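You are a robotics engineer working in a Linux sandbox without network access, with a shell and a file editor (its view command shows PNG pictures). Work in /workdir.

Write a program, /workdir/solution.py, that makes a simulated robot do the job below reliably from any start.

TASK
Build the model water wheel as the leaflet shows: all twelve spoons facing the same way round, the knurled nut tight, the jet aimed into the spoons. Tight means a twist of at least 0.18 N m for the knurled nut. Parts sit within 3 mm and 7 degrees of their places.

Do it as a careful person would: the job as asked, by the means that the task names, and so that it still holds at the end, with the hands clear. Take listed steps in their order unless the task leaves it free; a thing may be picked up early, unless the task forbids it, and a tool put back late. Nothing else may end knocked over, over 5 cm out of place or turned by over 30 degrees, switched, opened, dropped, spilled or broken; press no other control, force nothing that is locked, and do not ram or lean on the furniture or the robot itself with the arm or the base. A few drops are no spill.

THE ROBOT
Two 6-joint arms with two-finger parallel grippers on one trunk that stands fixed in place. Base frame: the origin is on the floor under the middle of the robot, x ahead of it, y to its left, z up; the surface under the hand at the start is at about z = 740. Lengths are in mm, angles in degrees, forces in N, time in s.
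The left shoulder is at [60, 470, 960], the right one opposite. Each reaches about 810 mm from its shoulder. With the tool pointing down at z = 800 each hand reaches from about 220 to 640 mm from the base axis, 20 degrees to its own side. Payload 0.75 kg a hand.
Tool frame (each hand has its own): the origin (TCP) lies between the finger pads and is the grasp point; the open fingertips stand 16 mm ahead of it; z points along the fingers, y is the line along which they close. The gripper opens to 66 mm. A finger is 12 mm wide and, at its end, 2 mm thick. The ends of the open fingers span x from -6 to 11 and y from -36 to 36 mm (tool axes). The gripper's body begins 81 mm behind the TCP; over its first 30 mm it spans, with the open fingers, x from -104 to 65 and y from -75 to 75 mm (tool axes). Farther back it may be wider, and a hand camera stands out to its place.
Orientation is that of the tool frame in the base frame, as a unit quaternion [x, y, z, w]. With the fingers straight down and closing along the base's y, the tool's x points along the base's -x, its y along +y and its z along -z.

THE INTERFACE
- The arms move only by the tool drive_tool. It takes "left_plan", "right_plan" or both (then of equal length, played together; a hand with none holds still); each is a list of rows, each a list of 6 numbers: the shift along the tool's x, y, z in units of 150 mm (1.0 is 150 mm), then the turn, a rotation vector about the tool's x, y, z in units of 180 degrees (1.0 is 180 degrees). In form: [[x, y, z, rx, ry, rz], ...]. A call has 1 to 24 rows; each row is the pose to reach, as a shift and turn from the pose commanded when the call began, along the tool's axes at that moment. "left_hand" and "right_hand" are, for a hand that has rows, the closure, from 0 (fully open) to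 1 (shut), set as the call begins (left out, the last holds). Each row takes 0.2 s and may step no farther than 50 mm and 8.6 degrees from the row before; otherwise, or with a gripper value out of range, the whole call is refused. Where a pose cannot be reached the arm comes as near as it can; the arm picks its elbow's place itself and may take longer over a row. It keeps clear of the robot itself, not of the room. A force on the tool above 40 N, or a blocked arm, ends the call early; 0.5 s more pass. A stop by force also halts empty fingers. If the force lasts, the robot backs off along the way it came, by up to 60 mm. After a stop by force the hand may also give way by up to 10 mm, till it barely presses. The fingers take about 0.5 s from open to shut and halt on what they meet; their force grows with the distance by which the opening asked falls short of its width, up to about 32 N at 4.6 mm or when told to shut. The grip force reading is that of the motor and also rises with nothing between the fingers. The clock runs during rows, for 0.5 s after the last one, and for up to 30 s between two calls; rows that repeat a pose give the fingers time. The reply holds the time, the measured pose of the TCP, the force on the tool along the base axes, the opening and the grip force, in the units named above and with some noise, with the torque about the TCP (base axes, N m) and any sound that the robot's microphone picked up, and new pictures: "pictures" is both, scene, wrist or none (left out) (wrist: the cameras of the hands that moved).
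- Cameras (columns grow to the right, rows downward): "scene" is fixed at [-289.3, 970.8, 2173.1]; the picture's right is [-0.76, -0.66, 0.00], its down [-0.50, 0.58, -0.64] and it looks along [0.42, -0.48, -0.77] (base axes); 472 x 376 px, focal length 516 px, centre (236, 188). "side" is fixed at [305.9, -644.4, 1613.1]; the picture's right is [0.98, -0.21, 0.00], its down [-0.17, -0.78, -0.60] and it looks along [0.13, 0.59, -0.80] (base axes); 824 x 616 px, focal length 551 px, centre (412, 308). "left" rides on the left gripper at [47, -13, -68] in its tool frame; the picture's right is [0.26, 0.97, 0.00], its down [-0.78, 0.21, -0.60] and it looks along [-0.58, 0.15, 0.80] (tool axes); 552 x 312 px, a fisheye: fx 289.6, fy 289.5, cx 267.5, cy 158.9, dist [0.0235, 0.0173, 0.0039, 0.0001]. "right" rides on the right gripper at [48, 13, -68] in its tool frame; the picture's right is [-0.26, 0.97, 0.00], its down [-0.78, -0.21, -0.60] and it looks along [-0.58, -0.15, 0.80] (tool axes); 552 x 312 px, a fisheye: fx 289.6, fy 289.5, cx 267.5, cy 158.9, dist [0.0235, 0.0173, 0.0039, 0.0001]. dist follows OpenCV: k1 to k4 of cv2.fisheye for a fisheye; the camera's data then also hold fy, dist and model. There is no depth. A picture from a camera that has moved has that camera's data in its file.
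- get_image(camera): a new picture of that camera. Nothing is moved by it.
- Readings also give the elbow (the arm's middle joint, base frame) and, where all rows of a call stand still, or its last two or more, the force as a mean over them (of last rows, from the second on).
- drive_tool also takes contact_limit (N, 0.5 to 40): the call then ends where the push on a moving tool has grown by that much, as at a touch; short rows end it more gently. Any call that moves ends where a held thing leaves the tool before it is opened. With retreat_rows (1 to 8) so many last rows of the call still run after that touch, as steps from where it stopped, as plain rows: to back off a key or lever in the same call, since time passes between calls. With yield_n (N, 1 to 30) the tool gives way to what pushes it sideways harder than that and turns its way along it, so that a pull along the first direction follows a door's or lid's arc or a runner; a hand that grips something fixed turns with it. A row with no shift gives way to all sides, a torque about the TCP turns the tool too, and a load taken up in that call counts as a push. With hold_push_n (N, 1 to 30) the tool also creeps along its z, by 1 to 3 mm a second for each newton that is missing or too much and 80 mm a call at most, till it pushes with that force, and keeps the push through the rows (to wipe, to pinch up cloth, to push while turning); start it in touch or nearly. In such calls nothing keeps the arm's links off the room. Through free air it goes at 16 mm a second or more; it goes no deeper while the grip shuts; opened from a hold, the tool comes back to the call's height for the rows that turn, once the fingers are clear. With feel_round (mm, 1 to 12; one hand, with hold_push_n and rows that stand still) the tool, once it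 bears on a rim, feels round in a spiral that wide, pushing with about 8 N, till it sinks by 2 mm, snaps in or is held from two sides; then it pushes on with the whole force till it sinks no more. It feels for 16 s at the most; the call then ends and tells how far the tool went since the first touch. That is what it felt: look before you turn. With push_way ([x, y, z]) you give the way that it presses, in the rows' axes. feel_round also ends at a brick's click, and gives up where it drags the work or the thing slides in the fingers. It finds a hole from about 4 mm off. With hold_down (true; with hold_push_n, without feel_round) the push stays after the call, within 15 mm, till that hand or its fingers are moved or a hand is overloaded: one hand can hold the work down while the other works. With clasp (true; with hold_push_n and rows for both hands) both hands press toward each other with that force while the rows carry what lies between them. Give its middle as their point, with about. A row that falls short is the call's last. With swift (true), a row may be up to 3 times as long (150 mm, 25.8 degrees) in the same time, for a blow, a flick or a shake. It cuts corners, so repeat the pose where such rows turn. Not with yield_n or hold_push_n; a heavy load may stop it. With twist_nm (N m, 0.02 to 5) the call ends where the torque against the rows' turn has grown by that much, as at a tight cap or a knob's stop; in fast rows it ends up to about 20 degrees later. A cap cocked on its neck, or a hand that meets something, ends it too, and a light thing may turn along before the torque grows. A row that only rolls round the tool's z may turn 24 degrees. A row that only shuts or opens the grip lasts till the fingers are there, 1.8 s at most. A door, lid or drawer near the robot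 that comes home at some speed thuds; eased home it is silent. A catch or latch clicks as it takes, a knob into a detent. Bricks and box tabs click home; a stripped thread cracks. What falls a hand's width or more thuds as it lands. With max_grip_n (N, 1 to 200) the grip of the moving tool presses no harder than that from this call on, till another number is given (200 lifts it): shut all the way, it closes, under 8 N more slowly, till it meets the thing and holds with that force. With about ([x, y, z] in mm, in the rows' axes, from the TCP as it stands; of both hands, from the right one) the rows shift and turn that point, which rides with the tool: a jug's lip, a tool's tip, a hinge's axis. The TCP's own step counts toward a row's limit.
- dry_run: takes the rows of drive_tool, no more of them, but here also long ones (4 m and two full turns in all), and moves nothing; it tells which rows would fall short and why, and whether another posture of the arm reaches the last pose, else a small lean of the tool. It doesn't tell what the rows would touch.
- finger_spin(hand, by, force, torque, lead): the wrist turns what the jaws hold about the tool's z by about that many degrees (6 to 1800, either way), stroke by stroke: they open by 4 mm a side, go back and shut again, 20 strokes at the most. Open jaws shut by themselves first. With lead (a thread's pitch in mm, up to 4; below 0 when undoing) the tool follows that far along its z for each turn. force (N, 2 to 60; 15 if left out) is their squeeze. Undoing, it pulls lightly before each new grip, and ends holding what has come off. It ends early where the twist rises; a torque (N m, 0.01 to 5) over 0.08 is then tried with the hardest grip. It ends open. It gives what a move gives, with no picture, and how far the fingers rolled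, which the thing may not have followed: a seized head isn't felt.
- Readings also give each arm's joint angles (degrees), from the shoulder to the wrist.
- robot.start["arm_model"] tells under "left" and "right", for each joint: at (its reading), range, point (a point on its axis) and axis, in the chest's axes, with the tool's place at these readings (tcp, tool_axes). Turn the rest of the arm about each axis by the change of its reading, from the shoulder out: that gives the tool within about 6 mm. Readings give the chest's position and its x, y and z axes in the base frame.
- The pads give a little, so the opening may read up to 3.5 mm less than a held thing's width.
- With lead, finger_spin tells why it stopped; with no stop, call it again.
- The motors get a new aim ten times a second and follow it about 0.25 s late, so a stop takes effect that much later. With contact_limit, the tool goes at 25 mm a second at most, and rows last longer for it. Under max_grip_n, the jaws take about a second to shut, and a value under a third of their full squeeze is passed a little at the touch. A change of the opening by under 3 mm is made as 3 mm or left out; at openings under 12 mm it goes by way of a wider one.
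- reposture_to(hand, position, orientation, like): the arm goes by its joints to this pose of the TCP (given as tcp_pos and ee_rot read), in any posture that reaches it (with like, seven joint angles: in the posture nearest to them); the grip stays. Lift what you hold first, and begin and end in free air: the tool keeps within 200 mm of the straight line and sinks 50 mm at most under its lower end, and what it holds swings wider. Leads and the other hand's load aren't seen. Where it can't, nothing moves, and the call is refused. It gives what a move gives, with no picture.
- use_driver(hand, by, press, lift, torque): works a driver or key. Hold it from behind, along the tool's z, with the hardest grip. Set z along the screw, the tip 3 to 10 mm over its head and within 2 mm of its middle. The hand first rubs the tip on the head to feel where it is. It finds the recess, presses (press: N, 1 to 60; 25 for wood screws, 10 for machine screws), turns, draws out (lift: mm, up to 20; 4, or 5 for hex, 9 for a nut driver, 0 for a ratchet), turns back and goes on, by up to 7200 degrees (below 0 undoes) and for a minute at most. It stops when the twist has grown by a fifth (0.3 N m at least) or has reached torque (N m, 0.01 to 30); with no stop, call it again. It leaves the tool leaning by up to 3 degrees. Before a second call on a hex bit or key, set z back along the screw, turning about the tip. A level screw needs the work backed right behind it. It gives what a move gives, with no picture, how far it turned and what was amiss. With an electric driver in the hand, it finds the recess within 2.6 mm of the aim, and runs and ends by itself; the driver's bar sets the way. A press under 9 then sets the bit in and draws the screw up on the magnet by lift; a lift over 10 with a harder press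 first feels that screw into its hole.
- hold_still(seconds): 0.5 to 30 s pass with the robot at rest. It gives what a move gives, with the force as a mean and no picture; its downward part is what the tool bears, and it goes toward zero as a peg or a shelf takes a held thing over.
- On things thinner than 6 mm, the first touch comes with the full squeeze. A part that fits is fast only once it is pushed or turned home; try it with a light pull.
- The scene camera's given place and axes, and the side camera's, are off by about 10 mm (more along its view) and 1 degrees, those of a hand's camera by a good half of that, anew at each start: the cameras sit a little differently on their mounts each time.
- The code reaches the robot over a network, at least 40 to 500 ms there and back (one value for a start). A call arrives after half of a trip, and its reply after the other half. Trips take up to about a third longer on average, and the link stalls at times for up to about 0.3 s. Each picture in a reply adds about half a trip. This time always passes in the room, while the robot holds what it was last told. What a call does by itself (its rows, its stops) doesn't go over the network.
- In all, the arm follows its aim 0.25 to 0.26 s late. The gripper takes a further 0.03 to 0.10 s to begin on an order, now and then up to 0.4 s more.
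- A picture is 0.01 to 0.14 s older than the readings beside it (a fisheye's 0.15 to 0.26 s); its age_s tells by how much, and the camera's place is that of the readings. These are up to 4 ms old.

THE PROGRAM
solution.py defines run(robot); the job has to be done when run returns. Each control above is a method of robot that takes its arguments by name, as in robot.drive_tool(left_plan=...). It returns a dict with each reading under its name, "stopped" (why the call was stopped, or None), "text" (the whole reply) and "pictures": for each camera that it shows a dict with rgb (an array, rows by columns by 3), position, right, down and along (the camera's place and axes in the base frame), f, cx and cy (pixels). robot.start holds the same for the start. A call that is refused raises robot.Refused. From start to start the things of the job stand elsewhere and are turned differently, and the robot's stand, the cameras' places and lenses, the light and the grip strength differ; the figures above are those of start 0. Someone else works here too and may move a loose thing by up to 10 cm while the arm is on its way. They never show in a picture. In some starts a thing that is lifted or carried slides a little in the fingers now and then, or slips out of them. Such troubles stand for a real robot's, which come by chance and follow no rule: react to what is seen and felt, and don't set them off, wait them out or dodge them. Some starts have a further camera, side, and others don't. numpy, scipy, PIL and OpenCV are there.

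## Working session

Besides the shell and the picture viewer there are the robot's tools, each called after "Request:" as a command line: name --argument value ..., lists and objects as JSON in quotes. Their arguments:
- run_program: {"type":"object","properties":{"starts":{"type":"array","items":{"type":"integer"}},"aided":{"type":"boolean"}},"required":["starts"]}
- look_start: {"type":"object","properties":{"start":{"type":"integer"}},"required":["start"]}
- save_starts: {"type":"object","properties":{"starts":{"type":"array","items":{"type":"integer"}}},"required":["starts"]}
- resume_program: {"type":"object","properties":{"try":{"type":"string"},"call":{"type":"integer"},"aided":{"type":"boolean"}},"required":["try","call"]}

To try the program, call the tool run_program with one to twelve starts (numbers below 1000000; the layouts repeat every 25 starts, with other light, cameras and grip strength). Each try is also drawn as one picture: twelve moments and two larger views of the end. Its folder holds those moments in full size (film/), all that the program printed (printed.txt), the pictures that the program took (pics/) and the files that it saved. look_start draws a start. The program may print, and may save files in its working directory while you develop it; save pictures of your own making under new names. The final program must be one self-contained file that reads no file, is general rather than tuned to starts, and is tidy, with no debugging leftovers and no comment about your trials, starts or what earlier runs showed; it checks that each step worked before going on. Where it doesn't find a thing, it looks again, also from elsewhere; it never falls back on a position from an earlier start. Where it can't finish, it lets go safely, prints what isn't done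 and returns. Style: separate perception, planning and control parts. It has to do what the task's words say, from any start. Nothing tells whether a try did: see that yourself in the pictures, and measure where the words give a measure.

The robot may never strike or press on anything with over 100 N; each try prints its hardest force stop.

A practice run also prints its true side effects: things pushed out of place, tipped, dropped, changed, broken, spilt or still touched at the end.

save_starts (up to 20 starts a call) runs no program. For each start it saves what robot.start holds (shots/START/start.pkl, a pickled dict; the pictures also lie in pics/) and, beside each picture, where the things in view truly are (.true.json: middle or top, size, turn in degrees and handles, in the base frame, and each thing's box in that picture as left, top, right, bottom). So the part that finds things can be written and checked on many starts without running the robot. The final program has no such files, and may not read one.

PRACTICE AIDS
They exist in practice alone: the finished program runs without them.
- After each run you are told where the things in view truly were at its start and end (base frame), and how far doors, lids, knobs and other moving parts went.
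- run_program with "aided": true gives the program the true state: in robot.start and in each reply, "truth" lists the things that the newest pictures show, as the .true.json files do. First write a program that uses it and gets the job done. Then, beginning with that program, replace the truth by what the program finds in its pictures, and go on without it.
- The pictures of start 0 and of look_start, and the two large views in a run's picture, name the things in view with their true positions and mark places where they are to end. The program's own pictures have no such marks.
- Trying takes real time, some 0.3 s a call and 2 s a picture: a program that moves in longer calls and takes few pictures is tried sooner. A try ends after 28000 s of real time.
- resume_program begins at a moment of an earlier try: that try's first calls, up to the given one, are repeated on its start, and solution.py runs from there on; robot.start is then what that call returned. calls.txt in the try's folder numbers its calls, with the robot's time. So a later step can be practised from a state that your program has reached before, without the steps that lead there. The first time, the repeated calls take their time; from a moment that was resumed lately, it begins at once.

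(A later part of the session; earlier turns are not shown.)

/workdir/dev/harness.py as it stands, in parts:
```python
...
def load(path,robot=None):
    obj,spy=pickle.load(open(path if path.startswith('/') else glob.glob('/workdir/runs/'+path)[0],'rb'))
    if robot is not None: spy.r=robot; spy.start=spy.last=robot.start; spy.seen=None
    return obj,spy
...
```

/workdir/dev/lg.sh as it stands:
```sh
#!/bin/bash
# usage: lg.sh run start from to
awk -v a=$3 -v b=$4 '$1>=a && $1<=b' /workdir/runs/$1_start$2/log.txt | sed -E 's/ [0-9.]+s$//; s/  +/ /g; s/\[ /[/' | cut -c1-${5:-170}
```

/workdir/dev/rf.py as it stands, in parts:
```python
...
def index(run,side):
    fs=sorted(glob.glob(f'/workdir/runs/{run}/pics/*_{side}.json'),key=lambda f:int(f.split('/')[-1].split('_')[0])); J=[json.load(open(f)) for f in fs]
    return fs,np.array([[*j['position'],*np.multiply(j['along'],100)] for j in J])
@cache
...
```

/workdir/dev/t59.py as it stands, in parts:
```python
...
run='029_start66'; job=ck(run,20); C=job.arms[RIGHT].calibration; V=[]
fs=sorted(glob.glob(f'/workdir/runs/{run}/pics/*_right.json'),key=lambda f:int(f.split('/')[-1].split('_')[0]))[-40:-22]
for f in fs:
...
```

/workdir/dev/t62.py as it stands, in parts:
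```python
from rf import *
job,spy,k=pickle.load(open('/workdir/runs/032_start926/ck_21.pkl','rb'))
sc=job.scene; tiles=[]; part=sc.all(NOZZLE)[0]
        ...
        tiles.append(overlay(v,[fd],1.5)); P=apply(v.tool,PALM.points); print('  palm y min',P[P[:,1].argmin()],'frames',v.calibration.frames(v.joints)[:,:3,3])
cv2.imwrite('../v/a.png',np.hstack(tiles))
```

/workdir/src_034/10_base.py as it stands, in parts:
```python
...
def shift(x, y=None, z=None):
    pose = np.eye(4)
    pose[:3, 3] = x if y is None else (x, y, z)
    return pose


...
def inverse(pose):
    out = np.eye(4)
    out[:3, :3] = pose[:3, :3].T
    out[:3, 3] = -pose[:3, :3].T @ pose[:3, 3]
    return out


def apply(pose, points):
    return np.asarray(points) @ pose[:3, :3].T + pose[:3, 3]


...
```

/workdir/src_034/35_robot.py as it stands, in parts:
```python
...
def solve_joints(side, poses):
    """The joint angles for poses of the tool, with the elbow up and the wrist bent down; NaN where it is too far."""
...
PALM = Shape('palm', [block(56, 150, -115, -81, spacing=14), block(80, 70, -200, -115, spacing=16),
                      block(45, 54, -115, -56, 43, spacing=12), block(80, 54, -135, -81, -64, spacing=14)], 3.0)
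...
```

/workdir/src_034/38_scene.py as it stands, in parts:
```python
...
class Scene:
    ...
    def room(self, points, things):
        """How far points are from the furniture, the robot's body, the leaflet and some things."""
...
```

Request:
run_program --starts '[100,101,102,103,104,105,106,107,108,109,110,111]'

```text
start 100: the program ran to its end; ended at 2755 s after 921 calls; force stops 1, the hardest at 40 N; side effects: none; picture: runs/034_start100/film.png
truly, at the start (base frame, mm): wheel stand middle [515.0, 10.0, 793.0], turned -90.0 degrees; brass spoon middle [385.0, 480.0, 746.0], turned 57.0 degrees; brass spoon middle [360.0, 387.0, 753.0], turned -176.0 degrees; brass spoon middle [640.0, 447.0, 753.0], turned -52.0 degrees; brass spoon middle [473.0, 161.0, 745.0], turned -5.0 degrees; brass spoon middle [314.0, 449.0, 746.0], turned 99.0 degrees; brass spoon middle [471.0, 332.0, 756.0], turned -85.0 degrees; brass spoon middle [581.0, 443.0, 753.0], turned -76.0 degrees; brass spoon middle [552.0, 370.0, 764.0], turned 0.0 degrees; brass spoon middle [552.0, 330.0, 764.0], turned 0.0 degrees; brass spoon middle [499.0, 422.0, 755.0], turned -91.0 degrees; brass spoon middle [552.0, 250.0, 764.0], turned 0.0 degrees; brass spoon middle [324.0, 285.0, 746.0], turned 127.0 degrees; thrust washer middle [407.0, -337.0, 754.0], turned -170.0 degrees; wooden hub middle [565.0, -225.0, 784.0], turned -90.0 degrees; cover plate middle [412.0, -207.0, 758.0], turned -90.0 degrees
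truly, at the end (base frame, mm): wheel stand middle [515.0, 10.0, 793.0], turned -90.0 degrees; brass spoon middle [477.0, 72.0, 796.0], turned 120.0 degrees; brass spoon middle [453.0, -28.0, 796.0], turned -150.0 degrees; brass spoon middle [550.0, 74.0, 796.0], turned 60.0 degrees; brass spoon middle [443.0, 8.0, 796.0], turned 180.0 degrees; brass spoon middle [451.0, 45.0, 796.0], turned 150.0 degrees; brass spoon middle [514.0, 83.0, 796.0], turned 90.0 degrees; brass spoon middle [588.0, 12.0, 796.0], turned 0.0 degrees; brass spoon middle [481.0, -54.0, 796.0], turned -120.0 degrees; brass spoon middle [554.0, -52.0, 796.0], turned -60.0 degrees; brass spoon middle [580.0, -25.0, 796.0], turned -30.0 degrees; brass spoon middle [520.0, -63.0, 796.0], turned -85.0 degrees; brass spoon middle [578.0, 48.0, 796.0], turned 30.0 degrees; thrust washer middle [515.0, 9.0, 778.0], turned -99.0 degrees; wooden hub middle [515.0, 10.0, 816.0], turned 62.0 degrees; cover plate middle [515.0, 11.0, 812.0], turned -156.0 degrees
fit the washer: the washer is not where it was
fit spoon 11: the left arm was stopped: stopped in row 1 (left hand): the force on the tool passed its limit at 40 N (the readings are from after the stop); the commanded pose is now the measured one
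The water wheel is built.

start 101: the program ran to its end; ended at 2736 s after 987 calls; force stops 0; side effects: none; picture: runs/034_start101/film.png
truly, at the start (base frame, mm): wheel stand middle [520.0, -23.0, 793.0], turned 90.0 degrees; brass spoon middle [524.0, 409.0, 746.0], turned 12.0 degrees; brass spoon middle [422.0, 320.0, 764.0], turned 0.0 degrees; brass spoon middle [422.0, 280.0, 764.0], turned 0.0 degrees; brass spoon middle [422.0, 240.0, 764.0], turned 0.0 degrees; brass spoon middle [397.0, 398.0, 750.0], turned -176.0 degrees; brass spoon middle [442.0, 182.0, 756.0], turned 2.0 degrees; brass spoon middle [612.0, 385.0, 758.0], turned 80.0 degrees; brass spoon middle [552.0, 320.0, 764.0], turned 0.0 degrees; brass spoon middle [460.0, 432.0, 746.0], turned -92.0 degrees; brass spoon middle [342.0, 158.0, 746.0], turned 92.0 degrees; brass spoon middle [326.0, 281.0, 746.0], turned 123.0 degrees; brass spoon middle [547.0, 222.0, 758.0], turned 1.0 degrees; thrust washer middle [476.0, -421.0, 754.0], turned 9.0 degrees; wooden hub middle [570.0, -295.0, 784.0], turned -90.0 degrees; cover plate middle [417.0, -278.0, 758.0], turned -90.0 degrees
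truly, at the end (base frame, mm): wheel stand middle [520.0, -23.0, 793.0], turned 90.0 degrees; brass spoon middle [485.0, 42.0, 796.0], turned 118.0 degrees; brass spoon middle [555.0, -87.0, 796.0], turned -62.0 degrees; brass spoon middle [518.0, -95.0, 796.0], turned -92.0 degrees; brass spoon middle [593.0, -25.0, 796.0], turned -3.0 degrees; brass spoon middle [447.0, -20.0, 796.0], turned 178.0 degrees; brass spoon middle [558.0, 39.0, 796.0], turned 57.0 degrees; brass spoon middle [521.0, 51.0, 796.0], turned 89.0 degrees; brass spoon middle [582.0, -61.0, 796.0], turned -32.0 degrees; brass spoon middle [457.0, 15.0, 796.0], turned 149.0 degrees; brass spoon middle [456.0, -57.0, 796.0], turned -152.0 degrees; brass spoon middle [584.0, 12.0, 796.0], turned 27.0 degrees; brass spoon middle [482.0, -85.0, 796.0], turned -121.0 degrees; thrust washer middle [520.0, -22.0, 778.0], turned -120.0 degrees; wooden hub middle [520.0, -22.0, 816.0], turned 59.0 degrees; cover plate middle [520.0, -22.0, 812.0], turned 155.0 degrees
fit spoon 5: the left arm was stopped: stopped in row 7 (left hand): the held thing left the tool; the commanded pose is now the measured one
fit spoon 10: the right arm was stopped: stopped in row 6 (right hand): the held thing left the tool; the commanded pose is now the measured one
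tighten the nut: the right hand did not get hold
fit the nozzle: the nozzle lies otherwise than it seemed
fit the nozzle: the right arm did not get where it should
fit the nozzle: the right arm did not get where it should
fit the nozzle: the right arm did not get where it should
fit the nozzle: the right arm did not get where it should
fit the nozzle: the nozzle lies otherwise than it seemed
fit the nozzle: the right arm did not get where it should
fit the nozzle: the right arm did not get where it should
fit the nozzle: the right arm did not get where it should
fit the nozzle: the right arm did not get where it should
fit the nozzle: the nozzle lies otherwise than it seemed
fit the nozzle: the right arm did not get where it should
fit the nozzle: the right arm did not get where it should
fit the nozzle: the right arm did not get where it should
Not done: fit the nozzle
take the hands away: the right arm did not get where it should

start 102: the program ran to its end; ended at 2716 s after 949 calls; force stops 0; side effects: none; picture: runs/034_start102/film.png
truly, at the start (base frame, mm): wheel stand middle [465.0, -40.0, 793.0], turned -90.0 degrees; brass spoon middle [354.0, 385.0, 754.0], turned 112.0 degrees; brass spoon middle [372.0, 320.0, 764.0], turned 0.0 degrees; brass spoon middle [372.0, 280.0, 764.0], turned 0.0 degrees; brass spoon middle [372.0, 240.0, 764.0], turned 0.0 degrees; brass spoon middle [372.0, 200.0, 764.0], turned 0.0 degrees; brass spoon middle [404.0, 138.0, 754.0], turned 52.0 degrees; brass spoon middle [502.0, 360.0, 764.0], turned 0.0 degrees; brass spoon middle [502.0, 320.0, 764.0], turned 0.0 degrees; brass spoon middle [277.0, 326.0, 746.0], turned 93.0 degrees; brass spoon middle [281.0, 164.0, 746.0], turned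 111.0 degrees; brass spoon middle [507.0, 398.0, 750.0], turned -179.0 degrees; brass spoon middle [502.0, 160.0, 764.0], turned 0.0 degrees; thrust washer middle [310.0, -358.0, 754.0], turned 16.0 degrees; wooden hub middle [508.0, -280.0, 784.0], turned -88.0 degrees; cover plate middle [355.0, -267.0, 758.0], turned -88.0 degrees
truly, at the end (base frame, mm): wheel stand middle [464.0, -40.0, 793.0], turned -90.0 degrees; brass spoon middle [393.0, -57.0, 796.0], turned -167.0 degrees; brass spoon middle [483.0, 31.0, 796.0], turned 75.0 degrees; brass spoon middle [443.0, -109.0, 796.0], turned -107.0 degrees; brass spoon middle [514.0, -92.0, 796.0], turned -47.0 degrees; brass spoon middle [534.0, -61.0, 796.0], turned -17.0 degrees; brass spoon middle [414.0, 14.0, 796.0], turned 132.0 degrees; brass spoon middle [480.0, -110.0, 796.0], turned -77.0 degrees; brass spoon middle [535.0, -23.0, 796.0], turned 13.0 degrees; brass spoon middle [517.0, 10.0, 796.0], turned 43.0 degrees; brass spoon middle [411.0, -89.0, 796.0], turned -137.0 degrees; brass spoon middle [394.0, -18.0, 796.0], turned 163.0 degrees; brass spoon middle [447.0, 32.0, 796.0], turned 103.0 degrees; thrust washer middle [464.0, -40.0, 778.0], turned -113.0 degrees; wooden hub middle [464.0, -39.0, 816.0], turned 133.0 degrees; cover plate middle [463.0, -40.0, 812.0], turned -18.0 degrees
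fit spoon 2: the left arm was stopped: stopped in row 8 (left hand): the held thing left the tool; the commanded pose is now the measured one
fit spoon 8: the spoon is not where it was
fit spoon 12: the left arm was stopped: stopped in row 14 (left hand): the held thing left the tool; the commanded pose is now the measured one
fit spoon 12: the spoon is not where it was
fit the nozzle: the right arm was stopped: stopped in row 5 (right hand): the held thing left the tool; the commanded pose is now the measured one
The water wheel is built.

start 103: the program ran to its end; ended at 2209 s after 810 calls; force stops 0; side effects: none; picture: runs/034_start103/film.png
truly, at the start (base frame, mm): wheel stand middle [491.0, -34.0, 793.0], turned -91.0 degrees; brass spoon middle [312.0, 431.0, 746.0], turned -61.0 degrees; brass spoon middle [372.0, 320.0, 764.0], turned 0.0 degrees; brass spoon middle [269.0, 256.0, 746.0], turned 103.0 degrees; brass spoon middle [372.0, 240.0, 764.0], turned 0.0 degrees; brass spoon middle [372.0, 200.0, 764.0], turned 0.0 degrees; brass spoon middle [372.0, 143.0, 756.0], turned 39.0 degrees; brass spoon middle [502.0, 360.0, 764.0], turned 0.0 degrees; brass spoon middle [502.0, 320.0, 764.0], turned 0.0 degrees; brass spoon middle [502.0, 280.0, 764.0], turned 0.0 degrees; brass spoon middle [481.0, 420.0, 746.0], turned 11.0 degrees; brass spoon middle [464.0, 189.0, 759.0], turned -18.0 degrees; brass spoon middle [384.0, 402.0, 746.0], turned 172.0 degrees; thrust washer middle [292.0, -374.0, 754.0], turned -169.0 degrees; wooden hub middle [509.0, -286.0, 784.0], turned -94.0 degrees; cover plate middle [357.0, -259.0, 758.0], turned -94.0 degrees
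truly, at the end (base frame, mm): wheel stand middle [489.0, -34.0, 793.0], turned -91.0 degrees; brass spoon middle [492.0, -107.0, 796.0], turned -88.0 degrees; brass spoon middle [562.0, -31.0, 796.0], turned 2.0 degrees; brass spoon middle [456.0, -99.0, 796.0], turned -118.0 degrees; brass spoon middle [554.0, -68.0, 796.0], turned -28.0 degrees; brass spoon middle [550.0, 5.0, 796.0], turned 32.0 degrees; brass spoon middle [428.0, -73.0, 796.0], turned -148.0 degrees; brass spoon middle [450.0, 28.0, 796.0], turned 122.0 degrees; brass spoon middle [523.0, 30.0, 796.0], turned 62.0 degrees; brass spoon middle [485.0, 39.0, 796.0], turned 95.0 degrees; brass spoon middle [416.0, -37.0, 796.0], turned -178.0 degrees; brass spoon middle [528.0, -96.0, 796.0], turned -58.0 degrees; brass spoon middle [424.0, -1.0, 796.0], turned 153.0 degrees; thrust washer middle [490.0, -34.0, 778.0], turned 37.0 degrees; wooden hub middle [489.0, -34.0, 816.0], turned -178.0 degrees; cover plate middle [489.0, -34.0, 812.0], turned 149.0 degrees
The water wheel is built.

start 104: the program ran to its end; ended at 2411 s after 888 calls; force stops 0; side effects: none; picture: runs/034_start104/film.png
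truly, at the start (base frame, mm): wheel stand middle [415.0, -90.0, 793.0], turned -90.0 degrees; brass spoon middle [302.0, 364.0, 746.0], turned 20.0 degrees; brass spoon middle [234.0, 272.0, 745.0], turned -92.0 degrees; brass spoon middle [315.0, 233.0, 764.0], turned 1.0 degrees; brass spoon middle [393.0, 73.0, 753.0], turned 152.0 degrees; brass spoon middle [316.0, 152.0, 764.0], turned -1.0 degrees; brass spoon middle [366.0, 199.0, 756.0], turned 80.0 degrees; brass spoon middle [449.0, 325.0, 762.0], turned -177.0 degrees; brass spoon middle [368.0, 290.0, 756.0], turned -14.0 degrees; brass spoon middle [511.0, 318.0, 756.0], turned 73.0 degrees; brass spoon middle [447.0, 189.0, 764.0], turned -1.0 degrees; brass spoon middle [446.0, 149.0, 764.0], turned -1.0 degrees; brass spoon middle [465.0, 355.0, 746.0], turned -173.0 degrees; thrust washer middle [285.0, -509.0, 751.0], turned -12.0 degrees; wooden hub middle [468.0, -333.0, 784.0], turned -92.0 degrees; cover plate middle [315.0, -311.0, 758.0], turned -92.0 degrees
truly, at the end (base frame, mm): wheel stand middle [413.0, -91.0, 793.0], turned -90.0 degrees; brass spoon middle [370.0, -33.0, 796.0], turned 126.0 degrees; brass spoon middle [421.0, -164.0, 796.0], turned -84.0 degrees; brass spoon middle [442.0, -24.0, 796.0], turned 66.0 degrees; brass spoon middle [346.0, -62.0, 796.0], turned 156.0 degrees; brass spoon middle [485.0, -83.0, 796.0], turned 6.0 degrees; brass spoon middle [480.0, -120.0, 796.0], turned -24.0 degrees; brass spoon middle [341.0, -99.0, 796.0], turned -174.0 degrees; brass spoon middle [354.0, -134.0, 796.0], turned -144.0 degrees; brass spoon middle [456.0, -150.0, 796.0], turned -54.0 degrees; brass spoon middle [472.0, -48.0, 796.0], turned 36.0 degrees; brass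 spoon middle [404.0, -18.0, 796.0], turned 97.0 degrees; brass spoon middle [384.0, -158.0, 796.0], turned -114.0 degrees; thrust washer middle [413.0, -91.0, 778.0], turned 164.0 degrees; wooden hub middle [413.0, -91.0, 816.0], turned -144.0 degrees; cover plate middle [414.0, -91.0, 812.0], turned 138.0 degrees
fit the washer: the washer is not where it was
fit the washer: the right arm was stopped: stopped in row 11 (right hand): the held thing left the tool; the commanded pose is now the measured one
The water wheel is built.

start 105: the program ran to its end; ended at 2275 s after 834 calls; force stops 0; side effects: none; picture: runs/034_start105/film.png
truly, at the start (base frame, mm): wheel stand middle [465.0, -40.0, 793.0], turned -90.0 degrees; brass spoon middle [292.0, 379.0, 753.0], turned -98.0 degrees; brass spoon middle [353.0, 305.0, 764.0], turned 9.0 degrees; brass spoon middle [359.0, 266.0, 764.0], turned 9.0 degrees; brass spoon middle [282.0, 261.0, 750.0], turned -73.0 degrees; brass spoon middle [371.0, 187.0, 764.0], turned 9.0 degrees; brass spoon middle [385.0, 115.0, 752.0], turned -150.0 degrees; brass spoon middle [363.0, 388.0, 753.0], turned -49.0 degrees; brass spoon middle [424.0, 175.0, 756.0], turned 90.0 degrees; brass spoon middle [518.0, 203.0, 756.0], turned -67.0 degrees; brass spoon middle [545.0, 405.0, 753.0], turned -59.0 degrees; brass spoon middle [431.0, 398.0, 751.0], turned 39.0 degrees; brass spoon middle [285.0, 111.0, 746.0], turned 112.0 degrees; thrust washer middle [402.0, -491.0, 744.0], turned -174.0 degrees; wooden hub middle [520.0, -295.0, 784.0], turned -90.0 degrees; cover plate middle [367.0, -278.0, 758.0], turned -90.0 degrees
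truly, at the end (base frame, mm): wheel stand middle [465.0, -40.0, 793.0], turned -90.0 degrees; brass spoon middle [466.0, 33.0, 796.0], turned 90.0 degrees; brass spoon middle [504.0, 22.0, 796.0], turned 57.0 degrees; brass spoon middle [537.0, -43.0, 796.0], turned -3.0 degrees; brass spoon middle [499.0, -104.0, 796.0], turned -62.0 degrees; brass spoon middle [526.0, -78.0, 796.0], turned -33.0 degrees; brass spoon middle [462.0, -113.0, 796.0], turned -93.0 degrees; brass spoon middle [529.0, -6.0, 796.0], turned 27.0 degrees; brass spoon middle [431.0, 25.0, 796.0], turned 117.0 degrees; brass spoon middle [426.0, -102.0, 796.0], turned -123.0 degrees; brass spoon middle [403.0, 0.0, 796.0], turned 147.0 degrees; brass spoon middle [400.0, -73.0, 796.0], turned -153.0 degrees; brass spoon middle [392.0, -37.0, 796.0], turned 177.0 degrees; thrust washer middle [465.0, -40.0, 778.0], turned -87.0 degrees; wooden hub middle [465.0, -40.0, 816.0], turned 147.0 degrees; cover plate middle [464.0, -39.0, 812.0], turned 20.0 degrees
fit spoon 9: the spoon does not go into its place
fit spoon 11: the spoon lies otherwise than it seemed
The water wheel is built.

start 106: the program ran to its end; ended at 2264 s after 804 calls; force stops 0; side effects: none; picture: runs/034_start106/film.png
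truly, at the start (base frame, mm): wheel stand middle [525.0, 3.0, 793.0], turned -98.0 degrees; brass spoon middle [422.0, 410.0, 764.0], turned 0.0 degrees; brass spoon middle [422.0, 370.0, 764.0], turned 0.0 degrees; brass spoon middle [497.0, 354.0, 756.0], turned -90.0 degrees; brass spoon middle [497.0, 448.0, 751.0], turned 145.0 degrees; brass spoon middle [422.0, 250.0, 764.0], turned 0.0 degrees; brass spoon middle [422.0, 210.0, 764.0], turned 0.0 degrees; brass spoon middle [587.0, 493.0, 746.0], turned -2.0 degrees; brass spoon middle [552.0, 370.0, 764.0], turned 0.0 degrees; brass spoon middle [404.0, 490.0, 746.0], turned -10.0 degrees; brass spoon middle [337.0, 329.0, 745.0], turned -98.0 degrees; brass spoon middle [552.0, 250.0, 764.0], turned 0.0 degrees; brass spoon middle [552.0, 210.0, 764.0], turned 0.0 degrees; thrust washer middle [440.0, -249.0, 754.0], turned -97.0 degrees; wooden hub middle [570.0, -245.0, 784.0], turned -90.0 degrees; cover plate middle [392.0, -430.0, 756.0], turned 89.0 degrees
truly, at the end (base frame, mm): wheel stand middle [525.0, 3.0, 793.0], turned -98.0 degrees; brass spoon middle [548.0, 73.0, 796.0], turned 71.0 degrees; brass spoon middle [596.0, 19.0, 796.0], turned 12.0 degrees; brass spoon middle [574.0, -50.0, 796.0], turned -48.0 degrees; brass spoon middle [503.0, -66.0, 796.0], turned -108.0 degrees; brass spoon middle [579.0, 53.0, 796.0], turned 42.0 degrees; brass spoon middle [595.0, -18.0, 796.0], turned -18.0 degrees; brass spoon middle [542.0, -67.0, 796.0], turned -76.0 degrees; brass spoon middle [476.0, 58.0, 796.0], turned 132.0 degrees; brass spoon middle [471.0, -45.0, 796.0], turned -138.0 degrees; brass spoon middle [454.0, -12.0, 796.0], turned -168.0 degrees; brass spoon middle [510.0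, 75.0, 796.0], turned 102.0 degrees; brass spoon middle [456.0, 26.0, 796.0], turned 162.0 degrees; thrust washer middle [525.0, 3.0, 778.0], turned -30.0 degrees; wooden hub middle [525.0, 4.0, 816.0], turned -168.0 degrees; cover plate middle [525.0, 4.0, 812.0], turned -114.0 degrees
The water wheel is built.

start 107: the program ran to its end; ended at 2300 s after 808 calls; force stops 0; side effects: none; picture: runs/034_start107/film.png
truly, at the start (base frame, mm): wheel stand middle [467.0, -48.0, 793.0], turned -87.0 degrees; brass spoon middle [371.0, 361.0, 764.0], turned 2.0 degrees; brass spoon middle [372.0, 320.0, 764.0], turned 0.0 degrees; brass spoon middle [417.0, 325.0, 756.0], turned 87.0 degrees; brass spoon middle [415.0, 260.0, 756.0], turned -34.0 degrees; brass spoon middle [372.0, 200.0, 764.0], turned 0.0 degrees; brass spoon middle [372.0, 160.0, 764.0], turned 0.0 degrees; brass spoon middle [506.0, 372.0, 764.0], turned 57.0 degrees; brass spoon middle [364.0, 402.0, 746.0], turned 173.0 degrees; brass spoon middle [309.0, 331.0, 754.0], turned -61.0 degrees; brass spoon middle [502.0, 240.0, 764.0], turned 0.0 degrees; brass spoon middle [502.0, 200.0, 764.0], turned 0.0 degrees; brass spoon middle [311.0, 225.0, 754.0], turned 165.0 degrees; thrust washer middle [303.0, -376.0, 753.0], turned -153.0 degrees; wooden hub middle [520.0, -295.0, 784.0], turned -90.0 degrees; cover plate middle [367.0, -278.0, 758.0], turned -90.0 degrees
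truly, at the end (base frame, mm): wheel stand middle [462.0, -52.0, 793.0], turned -87.0 degrees; brass spoon middle [441.0, -121.0, 796.0], turned -108.0 degrees; brass spoon middle [512.0, -104.0, 796.0], turned -48.0 degrees; brass spoon middle [447.0, 20.0, 796.0], turned 102.0 degrees; brass spoon middle [413.0, 2.0, 796.0], turned 132.0 degrees; brass spoon middle [478.0, -122.0, 796.0], turned -78.0 degrees; brass spoon middle [532.0, -73.0, 796.0], turned -18.0 degrees; brass spoon middle [516.0, -2.0, 796.0], turned 42.0 degrees; brass spoon middle [393.0, -29.0, 796.0], turned 162.0 degrees; brass spoon middle [409.0, -100.0, 796.0], turned -138.0 degrees; brass spoon middle [483.0, 19.0, 796.0], turned 75.0 degrees; brass spoon middle [534.0, -36.0, 796.0], turned 12.0 degrees; brass spoon middle [392.0, -67.0, 796.0], turned -168.0 degrees; thrust washer middle [463.0, -51.0, 778.0], turned 30.0 degrees; wooden hub middle [462.0, -51.0, 816.0], turned 102.0 degrees; cover plate middle [463.0, -52.0, 812.0], turned 25.0 degrees
fit the washer: the washer is not where it was
The water wheel is built.

start 108: the program ran to its end; ended at 2390 s after 823 calls; force stops 0; side effects: none; picture: runs/034_start108/film.png
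truly, at the start (base frame, mm): wheel stand middle [414.0, -86.0, 793.0], turned -96.0 degrees; brass spoon middle [322.0, 310.0, 764.0], turned 0.0 degrees; brass spoon middle [322.0, 270.0, 764.0], turned 0.0 degrees; brass spoon middle [322.0, 230.0, 764.0], turned 0.0 degrees; brass spoon middle [422.0, 381.0, 746.0], turned 4.0 degrees; brass spoon middle [243.0, 208.0, 746.0], turned -97.0 degrees; brass spoon middle [322.0, 110.0, 764.0], turned 0.0 degrees; brass spoon middle [452.0, 310.0, 764.0], turned 0.0 degrees; brass spoon middle [282.0, 392.0, 746.0], turned 37.0 degrees; brass spoon middle [452.0, 230.0, 764.0], turned 0.0 degrees; brass spoon middle [452.0, 190.0, 764.0], turned 0.0 degrees; brass spoon middle [452.0, 150.0, 764.0], turned 0.0 degrees; brass spoon middle [452.0, 110.0, 764.0], turned 0.0 degrees; thrust washer middle [289.0, -542.0, 744.0], turned 169.0 degrees; wooden hub middle [470.0, -345.0, 784.0], turned -90.0 degrees; cover plate middle [317.0, -328.0, 758.0], turned -90.0 degrees
truly, at the end (base frame, mm): wheel stand middle [417.0, -65.0, 793.0], turned -97.0 degrees; brass spoon middle [466.0, -12.0, 796.0], turned 47.0 degrees; brass spoon middle [487.0, -82.0, 796.0], turned -14.0 degrees; brass spoon middle [400.0, -136.0, 796.0], turned -103.0 degrees; brass spoon middle [346.0, -49.0, 796.0], turned 167.0 degrees; brass spoon middle [470.0, -115.0, 796.0], turned -43.0 degrees; brass spoon middle [367.0, -118.0, 796.0], turned -133.0 degrees; brass spoon middle [347.0, -86.0, 796.0], turned -164.0 degrees; brass spoon middle [363.0, -15.0, 796.0], turned 137.0 degrees; brass spoon middle [486.0, -44.0, 796.0], turned 16.0 degrees; brass spoon middle [438.0, -135.0, 796.0], turned -73.0 degrees; brass spoon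 middle [395.0, 5.0, 796.0], turned 107.0 degrees; brass spoon middle [432.0, 6.0, 796.0], turned 79.0 degrees; thrust washer middle [418.0, -65.0, 778.0], turned 150.0 degrees; wooden hub middle [417.0, -65.0, 816.0], turned 17.0 degrees; cover plate middle [417.0, -65.0, 812.0], turned 66.0 degrees
fit spoon 1: the hub is not where it was
fit spoon 2: the left arm was stopped: stopped in row 5 (left hand): the held thing left the tool; the commanded pose is now the measured one
The water wheel is built.

start 109: the program ran to its end; ended at 2610 s after 883 calls; force stops 0; side effects: none; picture: runs/034_start109/film.png
truly, at the start (base frame, mm): wheel stand middle [409.0, -48.0, 793.0], turned -83.0 degrees; brass spoon middle [330.0, 409.0, 751.0], turned 87.0 degrees; brass spoon middle [321.0, 321.0, 764.0], turned 2.0 degrees; brass spoon middle [322.0, 280.0, 764.0], turned 0.0 degrees; brass spoon middle [268.0, 445.0, 746.0], turned 16.0 degrees; brass spoon middle [232.0, 324.0, 746.0], turned 86.0 degrees; brass spoon middle [314.0, 172.0, 764.0], turned 164.0 degrees; brass spoon middle [515.0, 402.0, 746.0], turned 6.0 degrees; brass spoon middle [451.0, 320.0, 764.0], turned 0.0 degrees; brass spoon middle [367.0, 285.0, 756.0], turned 90.0 degrees; brass spoon middle [451.0, 240.0, 764.0], turned 0.0 degrees; brass spoon middle [451.0, 200.0, 764.0], turned 0.0 degrees; brass spoon middle [452.0, 160.0, 764.0], turned 0.0 degrees; thrust washer middle [239.0, -438.0, 749.0], turned 112.0 degrees; wooden hub middle [470.0, -295.0, 784.0], turned -90.0 degrees; cover plate middle [317.0, -278.0, 758.0], turned -90.0 degrees
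truly, at the end (base frame, mm): wheel stand middle [407.0, -49.0, 793.0], turned -83.0 degrees; brass spoon middle [452.0, 8.0, 796.0], turned 51.0 degrees; brass spoon middle [475.0, -22.0, 796.0], turned 20.0 degrees; brass spoon middle [335.0, -38.0, 796.0], turned 171.0 degrees; brass spoon middle [380.0, 19.0, 796.0], turned 111.0 degrees; brass spoon middle [350.0, -3.0, 796.0], turned 141.0 degrees; brass spoon middle [434.0, -116.0, 796.0], turned -69.0 degrees; brass spoon middle [396.0, -121.0, 796.0], turned -99.0 degrees; brass spoon middle [362.0, -106.0, 796.0], turned -128.0 degrees; brass spoon middle [417.0, 24.0, 796.0], turned 81.0 degrees; brass spoon middle [339.0, -75.0, 796.0], turned -159.0 degrees; brass spoon middle [463.0, -94.0, 796.0], turned -40.0 degrees; brass spoon middle [479.0, -60.0, 796.0], turned -9.0 degrees; thrust washer middle [408.0, -49.0, 778.0], turned -121.0 degrees; wooden hub middle [407.0, -48.0, 816.0], turned 51.0 degrees; cover plate middle [407.0, -49.0, 812.0], turned 123.0 degrees
fit the washer: the right arm was stopped: stopped in row 7 (right hand): the held thing left the tool; the commanded pose is now the measured one
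fit the hub: the right arm was stopped: stopped in row 5 (right hand): the held thing left the tool; the commanded pose is now the measured one
fit spoon 4: the left arm was stopped: stopped in row 10 (left hand): the held thing left the tool; the commanded pose is now the measured one
The water wheel is built.

start 110: the program ran to its end; ended at 2523 s after 861 calls; force stops 0; side effects: none; picture: runs/034_start110/film.png
truly, at the start (base frame, mm): wheel stand middle [464.0, -95.0, 793.0], turned -90.0 degrees; brass spoon middle [292.0, 317.0, 746.0], turned 95.0 degrees; brass spoon middle [365.0, 238.0, 764.0], turned 153.0 degrees; brass spoon middle [459.0, 374.0, 746.0], turned 45.0 degrees; brass spoon middle [421.0, 242.0, 756.0], turned 97.0 degrees; brass spoon middle [416.0, 116.0, 756.0], turned -88.0 degrees; brass spoon middle [448.0, 119.0, 756.0], turned -88.0 degrees; brass spoon middle [294.0, 188.0, 752.0], turned -78.0 degrees; brass spoon middle [571.0, 344.0, 753.0], turned -48.0 degrees; brass spoon middle [508.0, 197.0, 760.0], turned 156.0 degrees; brass spoon middle [311.0, 69.0, 746.0], turned 167.0 degrees; brass spoon middle [398.0, 400.0, 746.0], turned -29.0 degrees; brass spoon middle [502.0, 110.0, 764.0], turned 0.0 degrees; thrust washer middle [335.0, -519.0, 754.0], turned 113.0 degrees; wooden hub middle [520.0, -345.0, 784.0], turned -90.0 degrees; cover plate middle [367.0, -328.0, 758.0], turned -90.0 degrees
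truly, at the end (base frame, mm): wheel stand middle [463.0, -94.0, 793.0], turned -90.0 degrees; brass spoon middle [400.0, -129.0, 796.0], turned -151.0 degrees; brass spoon middle [426.0, -156.0, 796.0], turned -121.0 degrees; brass spoon middle [526.0, -131.0, 796.0], turned -32.0 degrees; brass spoon middle [499.0, -157.0, 796.0], turned -61.0 degrees; brass spoon middle [527.0, -59.0, 796.0], turned 28.0 degrees; brass spoon middle [464.0, -21.0, 796.0], turned 91.0 degrees; brass spoon middle [391.0, -93.0, 796.0], turned 179.0 degrees; brass spoon middle [462.0, -166.0, 796.0], turned -92.0 degrees; brass spoon middle [401.0, -56.0, 796.0], turned 149.0 degrees; brass spoon middle [428.0, -30.0, 796.0], turned 119.0 degrees; brass spoon middle [501.0, -31.0, 796.0], turned 58.0 degrees; brass spoon middle [536.0, -95.0, 796.0], turned -2.0 degrees; thrust washer middle [464.0, -94.0, 778.0], turned 48.0 degrees; wooden hub middle [463.0, -94.0, 816.0], turned 59.0 degrees; cover plate middle [464.0, -94.0, 812.0], turned 43.0 degrees
tighten the nut: the right arm was stopped: stopped in row 8 (right hand): the held thing left the tool; the commanded pose is now the measured one
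fit the nozzle: the nozzle is not where it was
The water wheel is built.

start 111: the program ran to its end; ended at 2659 s after 815 calls; force stops 0; side effects: none; picture: runs/034_start111/film.png
truly, at the start (base frame, mm): wheel stand middle [525.0, 3.0, 793.0], turned -90.0 degrees; brass spoon middle [422.0, 410.0, 764.0], turned 0.0 degrees; brass spoon middle [422.0, 370.0, 764.0], turned 0.0 degrees; brass spoon middle [420.0, 330.0, 764.0], turned -2.0 degrees; brass spoon middle [313.0, 304.0, 746.0], turned 110.0 degrees; brass spoon middle [421.0, 192.0, 756.0], turned 47.0 degrees; brass spoon middle [343.0, 197.0, 746.0], turned -97.0 degrees; brass spoon middle [564.0, 458.0, 746.0], turned -167.0 degrees; brass spoon middle [451.0, 456.0, 745.0], turned -175.0 degrees; brass spoon middle [549.0, 365.0, 764.0], turned -65.0 degrees; brass spoon middle [552.0, 290.0, 764.0], turned 0.0 degrees; brass spoon middle [552.0, 250.0, 764.0], turned 0.0 degrees; brass spoon middle [470.0, 312.0, 756.0], turned 91.0 degrees; thrust washer middle [461.0, -439.0, 744.0], turned 107.0 degrees; wooden hub middle [566.0, -229.0, 784.0], turned -90.0 degrees; cover plate middle [413.0, -211.0, 758.0], turned -90.0 degrees
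truly, at the end (base frame, mm): wheel stand middle [525.0, 3.0, 793.0], turned -90.0 degrees; brass spoon middle [595.0, -19.0, 796.0], turned -18.0 degrees; brass spoon middle [548.0, 72.0, 796.0], turned 72.0 degrees; brass spoon middle [597.0, 18.0, 796.0], turned 12.0 degrees; brass spoon middle [456.0, 25.0, 796.0], turned 162.0 degrees; brass spoon middle [476.0, 56.0, 796.0], turned 132.0 degrees; brass spoon middle [543.0, -68.0, 796.0], turned -77.0 degrees; brass spoon middle [504.0, -67.0, 796.0], turned -108.0 degrees; brass spoon middle [472.0, -46.0, 796.0], turned -138.0 degrees; brass spoon middle [510.0, 74.0, 796.0], turned 102.0 degrees; brass spoon middle [575.0, -51.0, 796.0], turned -48.0 degrees; brass spoon middle [579.0, 52.0, 796.0], turned 42.0 degrees; brass spoon middle [455.0, -13.0, 796.0], turned -168.0 degrees; thrust washer middle [526.0, 3.0, 778.0], turned 95.0 degrees; wooden hub middle [526.0, 3.0, 816.0], turned 132.0 degrees; cover plate middle [525.0, 3.0, 812.0], turned 8.0 degrees
fit spoon 1: the left arm was stopped: stopped in row 6 (left hand): the held thing left the tool; the commanded pose is now the measured one
The water wheel is built.
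```

```bash
cd /workdir; cat dev/fin.py; ls runs/034_start101 runs/034_start101/film; ls runs/034_start101/pics | tail -24; tail -75 runs/034_start101/calls.txt | cut -c1-150 | awk '{printf "%s %s %s; ", $1,$2,$4}'
```

```text
"""fin.py run starts: the last hand-camera picture that shows the wheel, and the end's scene picture, per start -> v/a.png"""
import sys,glob,cv2,numpy as np
run=sys.argv[1]; tiles=[]
for s in sys.argv[2].split(','):
    d=f'/workdir/runs/{run}_start{s}'
    fs=sorted([f for f in glob.glob(d+'/pics/*.png') if 'left' in f or 'right' in f],key=lambda f:int(f.split('/')[-1].split('_')[0]))
    im=cv2.imread(fs[-1]); im=np.uint8(255*(im/255.)**0.8); cv2.putText(im,s,(5,20),0,0.7,(0,255,255),2); tiles.append(im)
while len(tiles)%3: tiles.append(0*tiles[0])
cv2.imwrite('/workdir/v/a.png',np.vstack([np.hstack(tiles[i:i+3]) for i in range(0,len(tiles),3)]))
runs/034_start101:
calls.txt
film
film.png
pics
printed.txt
solution.py

runs/034_start101/film:
00_0s.png
01_49s.png
02_131s.png
03_244s.png
04_390s.png
05_600s.png
06_917s.png
07_1137s.png
08_1400s.png
09_1727s.png
10_2357s.png
11_2736s.png
964_right.json
964_right.png
969_right.json
969_right.png
976_right.json
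976_right.png
977_right.json
977_right.png
979_right.json
979_right.png
980_right.json
980_right.png
982_right.json
982_right.png
986_right.json
986_right.png
987_right.json
987_right.png
988_right.json
988_right.png
997_right.json
997_right.png
999_right.json
999_right.png
913 2531.2 drive_tool; 914 2532.8 drive_tool; 915 2535.7 drive_tool; 916 2540.7 drive_tool; 917 2545.8 drive_tool; 918 2551.5 drive_tool; 919 2553.5 drive_tool; 920 2555.7 drive_tool; 921 2558.1 drive_tool; 922 2562.1 drive_tool; 923 2566.1 drive_tool; 924 2570.1 drive_tool; 925 2571.3 drive_tool; 926 2574.1 drive_tool; 927 2575.3 drive_tool; 928 2578.2 drive_tool; 929 2582.2 drive_tool; 930 2586.6 drive_tool; 931 2591.7 drive_tool; 932 2593.3 drive_tool; 933 2597.3 drive_tool; 934 2601.2 drive_tool; 935 2605.0 drive_tool; 936 2606.8 drive_tool; 937 2609.6 drive_tool; 938 2610.6 drive_tool; 939 2613.4 drive_tool; 940 2614.4 drive_tool; 941 2617.2 drive_tool; 942 2618.2 drive_tool; 943 2621.0 drive_tool; 944 2622.0 drive_tool; 945 2624.6 drive_tool; 946 2625.8 drive_tool; 947 2626.6 reposture_to; 948 2631.2 drive_tool; 949 2634.3 drive_tool; 950 2639.3 drive_tool; 951 2644.4 drive_tool; 952 2646.0 drive_tool; 953 2651.4 drive_tool; 954 2656.6 drive_tool; 955 2658.1 drive_tool; 956 2660.9 drive_tool; 957 2661.9 drive_tool; 958 2664.5 drive_tool; 959 2665.5 drive_tool; 960 2668.1 drive_tool; 961 2669.1 drive_tool; 962 2671.9 drive_tool; 963 2672.9 drive_tool; 964 2675.7 drive_tool; 965 2676.9 drive_tool; 966 2677.7 reposture_to; 967 2682.3 drive_tool; 968 2685.4 drive_tool; 969 2690.4 drive_tool; 970 2695.5 drive_tool; 971 2697.1 drive_tool; 972 2702.5 drive_tool; 973 2707.7 drive_tool; 974 2709.3 drive_tool; 975 2712.1 drive_tool; 976 2713.1 drive_tool; 977 2715.7 drive_tool; 978 2716.7 drive_tool; 979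 2719.5 drive_tool; 980 2720.5 drive_tool; 981 2723.3 drive_tool; 982 2724.3 drive_tool; 983 2726.9 drive_tool; 984 2727.9 drive_tool; 985 2730.5 drive_tool; 986 2731.3 reposture_to; 987 2735.9 drive_tool; 
```

View /workdir/runs/034_start101/film.png

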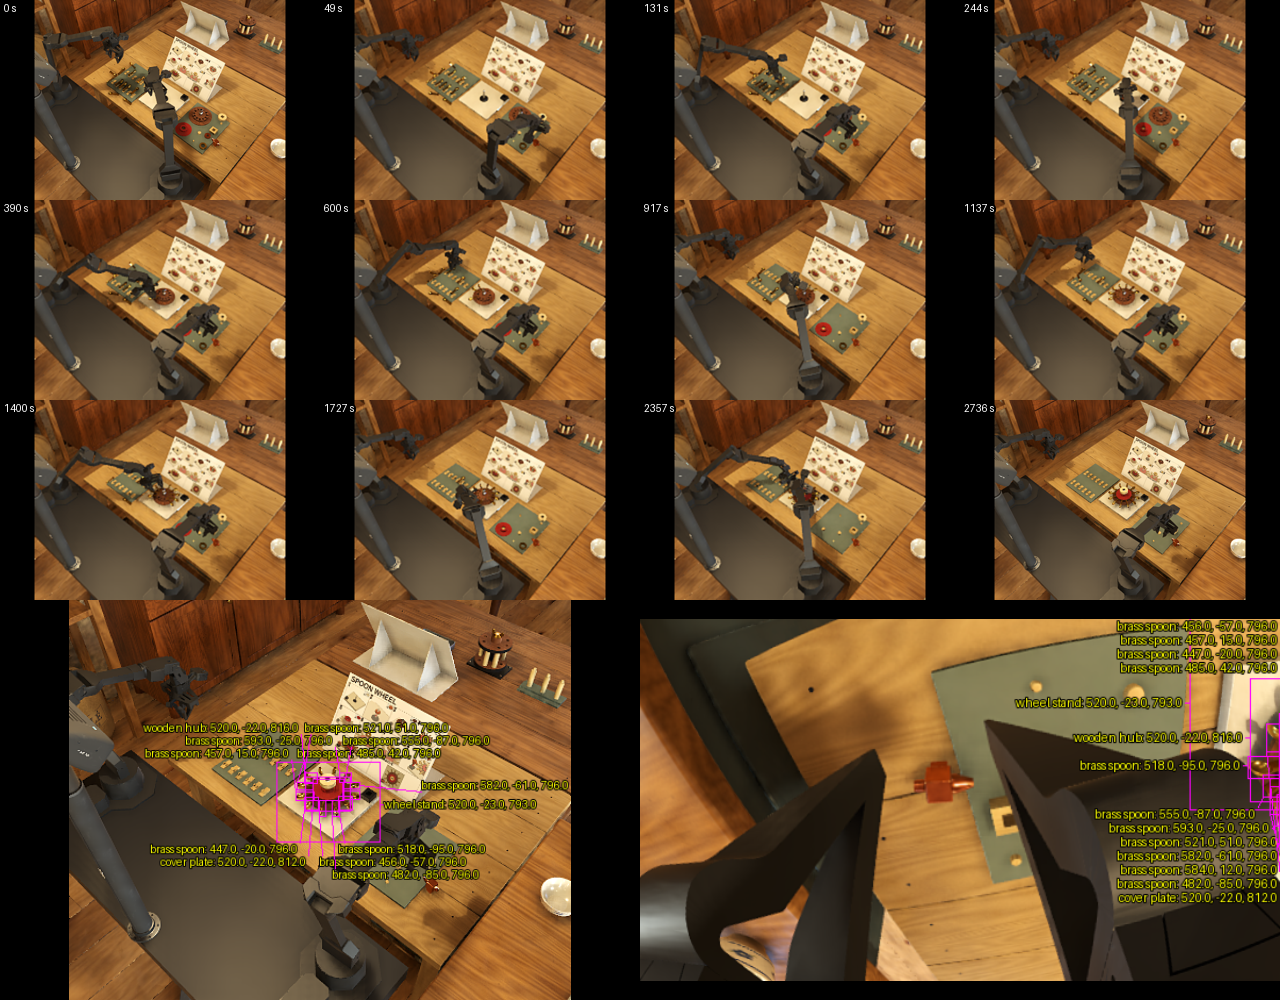

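```bash
cd /workdir/dev; cat > t66.py <<'EOF'
from rf import *
run='034_start101'; d=f'/workdir/runs/{run}/pics/'
fs=sorted(glob.glob(d+'*_right.json'),key=lambda f:int(f.split('/')[-1].split('_')[0]))
j0=json.load(open(fs[0])); print(fs[0],{k:v for k,v in j0.items() if k not in('truth',)})
job,spy,k=pickle.load(open('/workdir/runs/032_start926/ck_21.pkl','rb')); mount=job.arms['right'].calibration.mount; sc=job.scene; print(sc.middle)
tiles=[]
for f in fs[-22:]:
    j=json.load(open(f)); c=shift(j['position']); c[:3,:3]=np.c_[j['right'],j['down'],j['along']]; T=c@inverse(mount); J=solve_joints('right',T); P=apply(T,PALM.points)
    print(f.split('/')[-1],np.round(T[:3,3]),np.round(T[:3,2],2),np.round(J),'palm ymin',np.round(P[P[:,1].argmin()]),'room',round(float(sc.room(P,[]).min())))
    im=cv2.imread(f[:-4]+'png'); cv2.putText(im,f.split('/')[-1][:3],(5,20),0,0.7,(0,255,255),2); tiles.append(im)
tiles=tiles[-12:]
cv2.imwrite('../v/a.png',np.vstack([np.hstack(tiles[i:i+3]) for i in range(0,len(tiles),3)]))
EOF
export OMP_NUM_THREADS=1 OPENBLAS_NUM_THREADS=1; python3 t66.py; cd ..; dev/lg.sh 032 926 855 900
```

```text
/workdir/runs/034_start101/pics/000_right.json {'position': [283.7, -114.2, 1092.1], 'right': [0.2559, 0.9666, -0.0134], 'down': [0.7803, -0.1984, 0.5933], 'along': [0.5707, -0.1623, -0.8049], 'f': 289.6, 'cx': 267.5, 'cy': 158.9, 'fy': 289.5, 'dist': [0.0235, 0.0173, 0.0039, 0.0001], 'model': 'fisheye', 'age_s': 0.231}
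[505.74 -39.83]
979_right.json [ 647. -400.  826.] [ 0.21 -0.13 -0.97] [ 10.  50.  58. -11.  62. 165.] palm ymin [ 639. -467.  926.] room 15
980_right.json [ 638. -455.  841.] [ 0.35  0.37 -0.86] [ -7.  41.  75.  33.  49. 165.] palm ymin [ 610. -570.  913.] room 15
982_right.json [ 633. -429.  792.] [ 0.42  0.31 -0.85] [ -2.  43.  84.  36.  34. 111.] palm ymin [ 528. -547.  848.] room 15
986_right.json [ 646. -419.  796.] [ 0.45  0.31 -0.84] [ -1.  44.  81.  36.  33. 113.] palm ymin [ 538. -535.  849.] room 15
987_right.json [521. -31. 882.] [-0.05  0.53 -0.84] [ 35.  55.  42.  30.  69. 110.] palm ymin [ 522. -192.  940.] room 15
988_right.json [521. -28. 874.] [-0.03  0.5  -0.87] [ 36.  55.  42.  27.  68. 113.] palm ymin [ 514. -187.  939.] room 15
997_right.json [521. -42. 879.] [-0.03  0.49 -0.87] [ 35.  53.  45.  26.  68. 113.] palm ymin [ 514. -200.  946.] room 15
999_right.json [ 605. -151.  851.] [ 0.16  0.49 -0.86] [ 23.  51.  55.  28.  56. 101.] palm ymin [ 609. -308.  919.] room 15
1000_right.json [ 576. -132.  874.] [ 0.22  0.16 -0.96] [33. 49. 49.  1. 66. 38.] palm ymin [ 566. -226.  976.] room 15
1001_right.json [ 469. -485.  827.] [-0.25  0.03 -0.97] [-3. 32. 91.  1. 72. -4.] palm ymin [ 479. -564.  941.] room 15
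1002_right.json [ 486. -508.  841.] [-0.26  0.03 -0.97] [  -5.   33.   85.    1.   77. -126.] palm ymin [ 524. -581.  942.] room 15
1006_right.json [ 460. -510.  810.] [ 0.16  0.65 -0.75] [-25.  31. 107.  48.  62.  36.] palm ymin [ 460. -678.  845.] room -8
1020_right.json [ 603. -167.  857.] [ 0.23  0.68 -0.69] [18. 45. 71. 53. 46. 76.] palm ymin [ 602. -337.  884.] room 15
1021_right.json [ 587. -135.  858.] [ 0.42  0.28 -0.86] [ 32.  42.  70.   1.  38. 117.] palm ymin [ 526. -272.  941.] room 15
1022_right.json [ 468. -485.  832.] [-0.25  0.04 -0.97] [-3. 31. 92.  1. 72. -4.] palm ymin [ 477. -564.  946.] room 15
1023_right.json [ 483. -505.  844.] [-0.26  0.03 -0.97] [  -5.   33.   86.    1.   77. -126.] palm ymin [ 521. -579.  945.] room 15
1026_right.json [ 460. -510.  809.] [ 0.17  0.65 -0.74] [-25.  32. 108.  49.  61.  35.] palm ymin [ 461. -678.  844.] room -8
1039_right.json [ 603. -168.  852.] [ 0.23  0.68 -0.69] [18. 46. 71. 54. 46. 75.] palm ymin [ 602. -338.  880.] room 15
1040_right.json [ 587. -135.  855.] [ 0.43  0.28 -0.86] [ 32.  42.  70.   1.  37. 117.] palm ymin [ 527. -273.  937.] room 15
1041_right.json [ 467. -484.  829.] [-0.25  0.04 -0.97] [-3. 31. 92.  1. 72. -4.] palm ymin [ 477. -564.  943.] room 15
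1042_right.json [ 484. -506.  843.] [-0.26  0.03 -0.97] [  -5.   33.   85.    1.   77. -126.] palm ymin [ 522. -579.  944.] room 15
1045_right.json [ 460. -510.  808.] [ 0.18  0.65 -0.74] [-25.  31. 108.  49.  60.  33.] palm ymin [ 460. -678.  844.] room -8
855 lower -0.0,-1.0,20.8 -0.3,0.3,12.7 -0.8,0.1,5.2 -0.9,-0.3,-0.3
857 seated pulley r 1 m 1.11 [0.7 -0.3 -0.1 1.2 -1.7 0.9] lead inf
857 STEP 21 fit the nozzle
857 way from_table 6.4 R:w25l40
857 chose nozzle [460.6 -487. 764.4]
859 base stand r 2 m 1.06 [0.2 -0.2 -0.2 -0.1 -0. 0.1] 
861 loose nozzle r 2 m 0.97 [0.3 0. -0.1 -2.7 -1.3 0.1] 
861 way from_table 7.6 R:w25l40
864 loose nozzle r 3 m 0.92 [0. -0.4 0.4 0.3 0.8 0.6] 
864 TROUBLE the nozzle lies otherwise than it seemed
866 TROUBLE the right arm did not get where it should
868 TROUBLE the right arm did not get where it should
870 TROUBLE the right arm did not get where it should
872 way from_table 7.4 R:w25l40
872 chose nozzle [460.9 -487.4 764.7]
876 base stand r 2 m 0.98 [-0.2 0.7 0.6 -0.1 0.3 -0.2] 
878 loose nozzle r 2 m 0.98 [0.1 0.7 -0. 2.8 -0.9 -0.1] 
878 way from_table 9.8 R:w25l40
880 loose nozzle r 3 m 1.02 [-0.3 0.5 -0.2 -0.1 -1. -0.7] 
883 reach [0.7 -0.1 -0.1 0.1 0.1 -0. ]
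884 shut r gap 25.50 of 25
885 held nozzle r 1 m 1.08 [0. -0.3 -0.7 -0.4 -0.3 0.7] gap 25.5
885 way from_hand 8.4 R:w25l40
887 held nozzle r 1 m 1.03 [0.1 -0. -0.7 -0.3 -0.6 0.6] gap 25.5
887 base stand r 3 m 0.99 [-0.1 0. -0. -0. -0. -0. ] 
888 held nozzle r 1 m 1.04 [-0.1 0. -0.6 0.6 -0.8 0.8] gap 25.5
888 base stand r 4 m 0.99 [-0.1 0. -0. 0. 0. -0. ] 
894 lower 0.0,1.2,17.9 1.0,-0.1,16.8 o0.5,0.4,15.1 0.7,0.7,6.3 0.8,0.7,2.3 1.1,-0.1,0.3
896 seated nozzle r 1 m 1.09 [0.4 0.6 0. -0.5 -1. -0.8] lead 25
896 STEP 22 take the hands away
900 END cpu 209s wall 5302s mem 357MB
```

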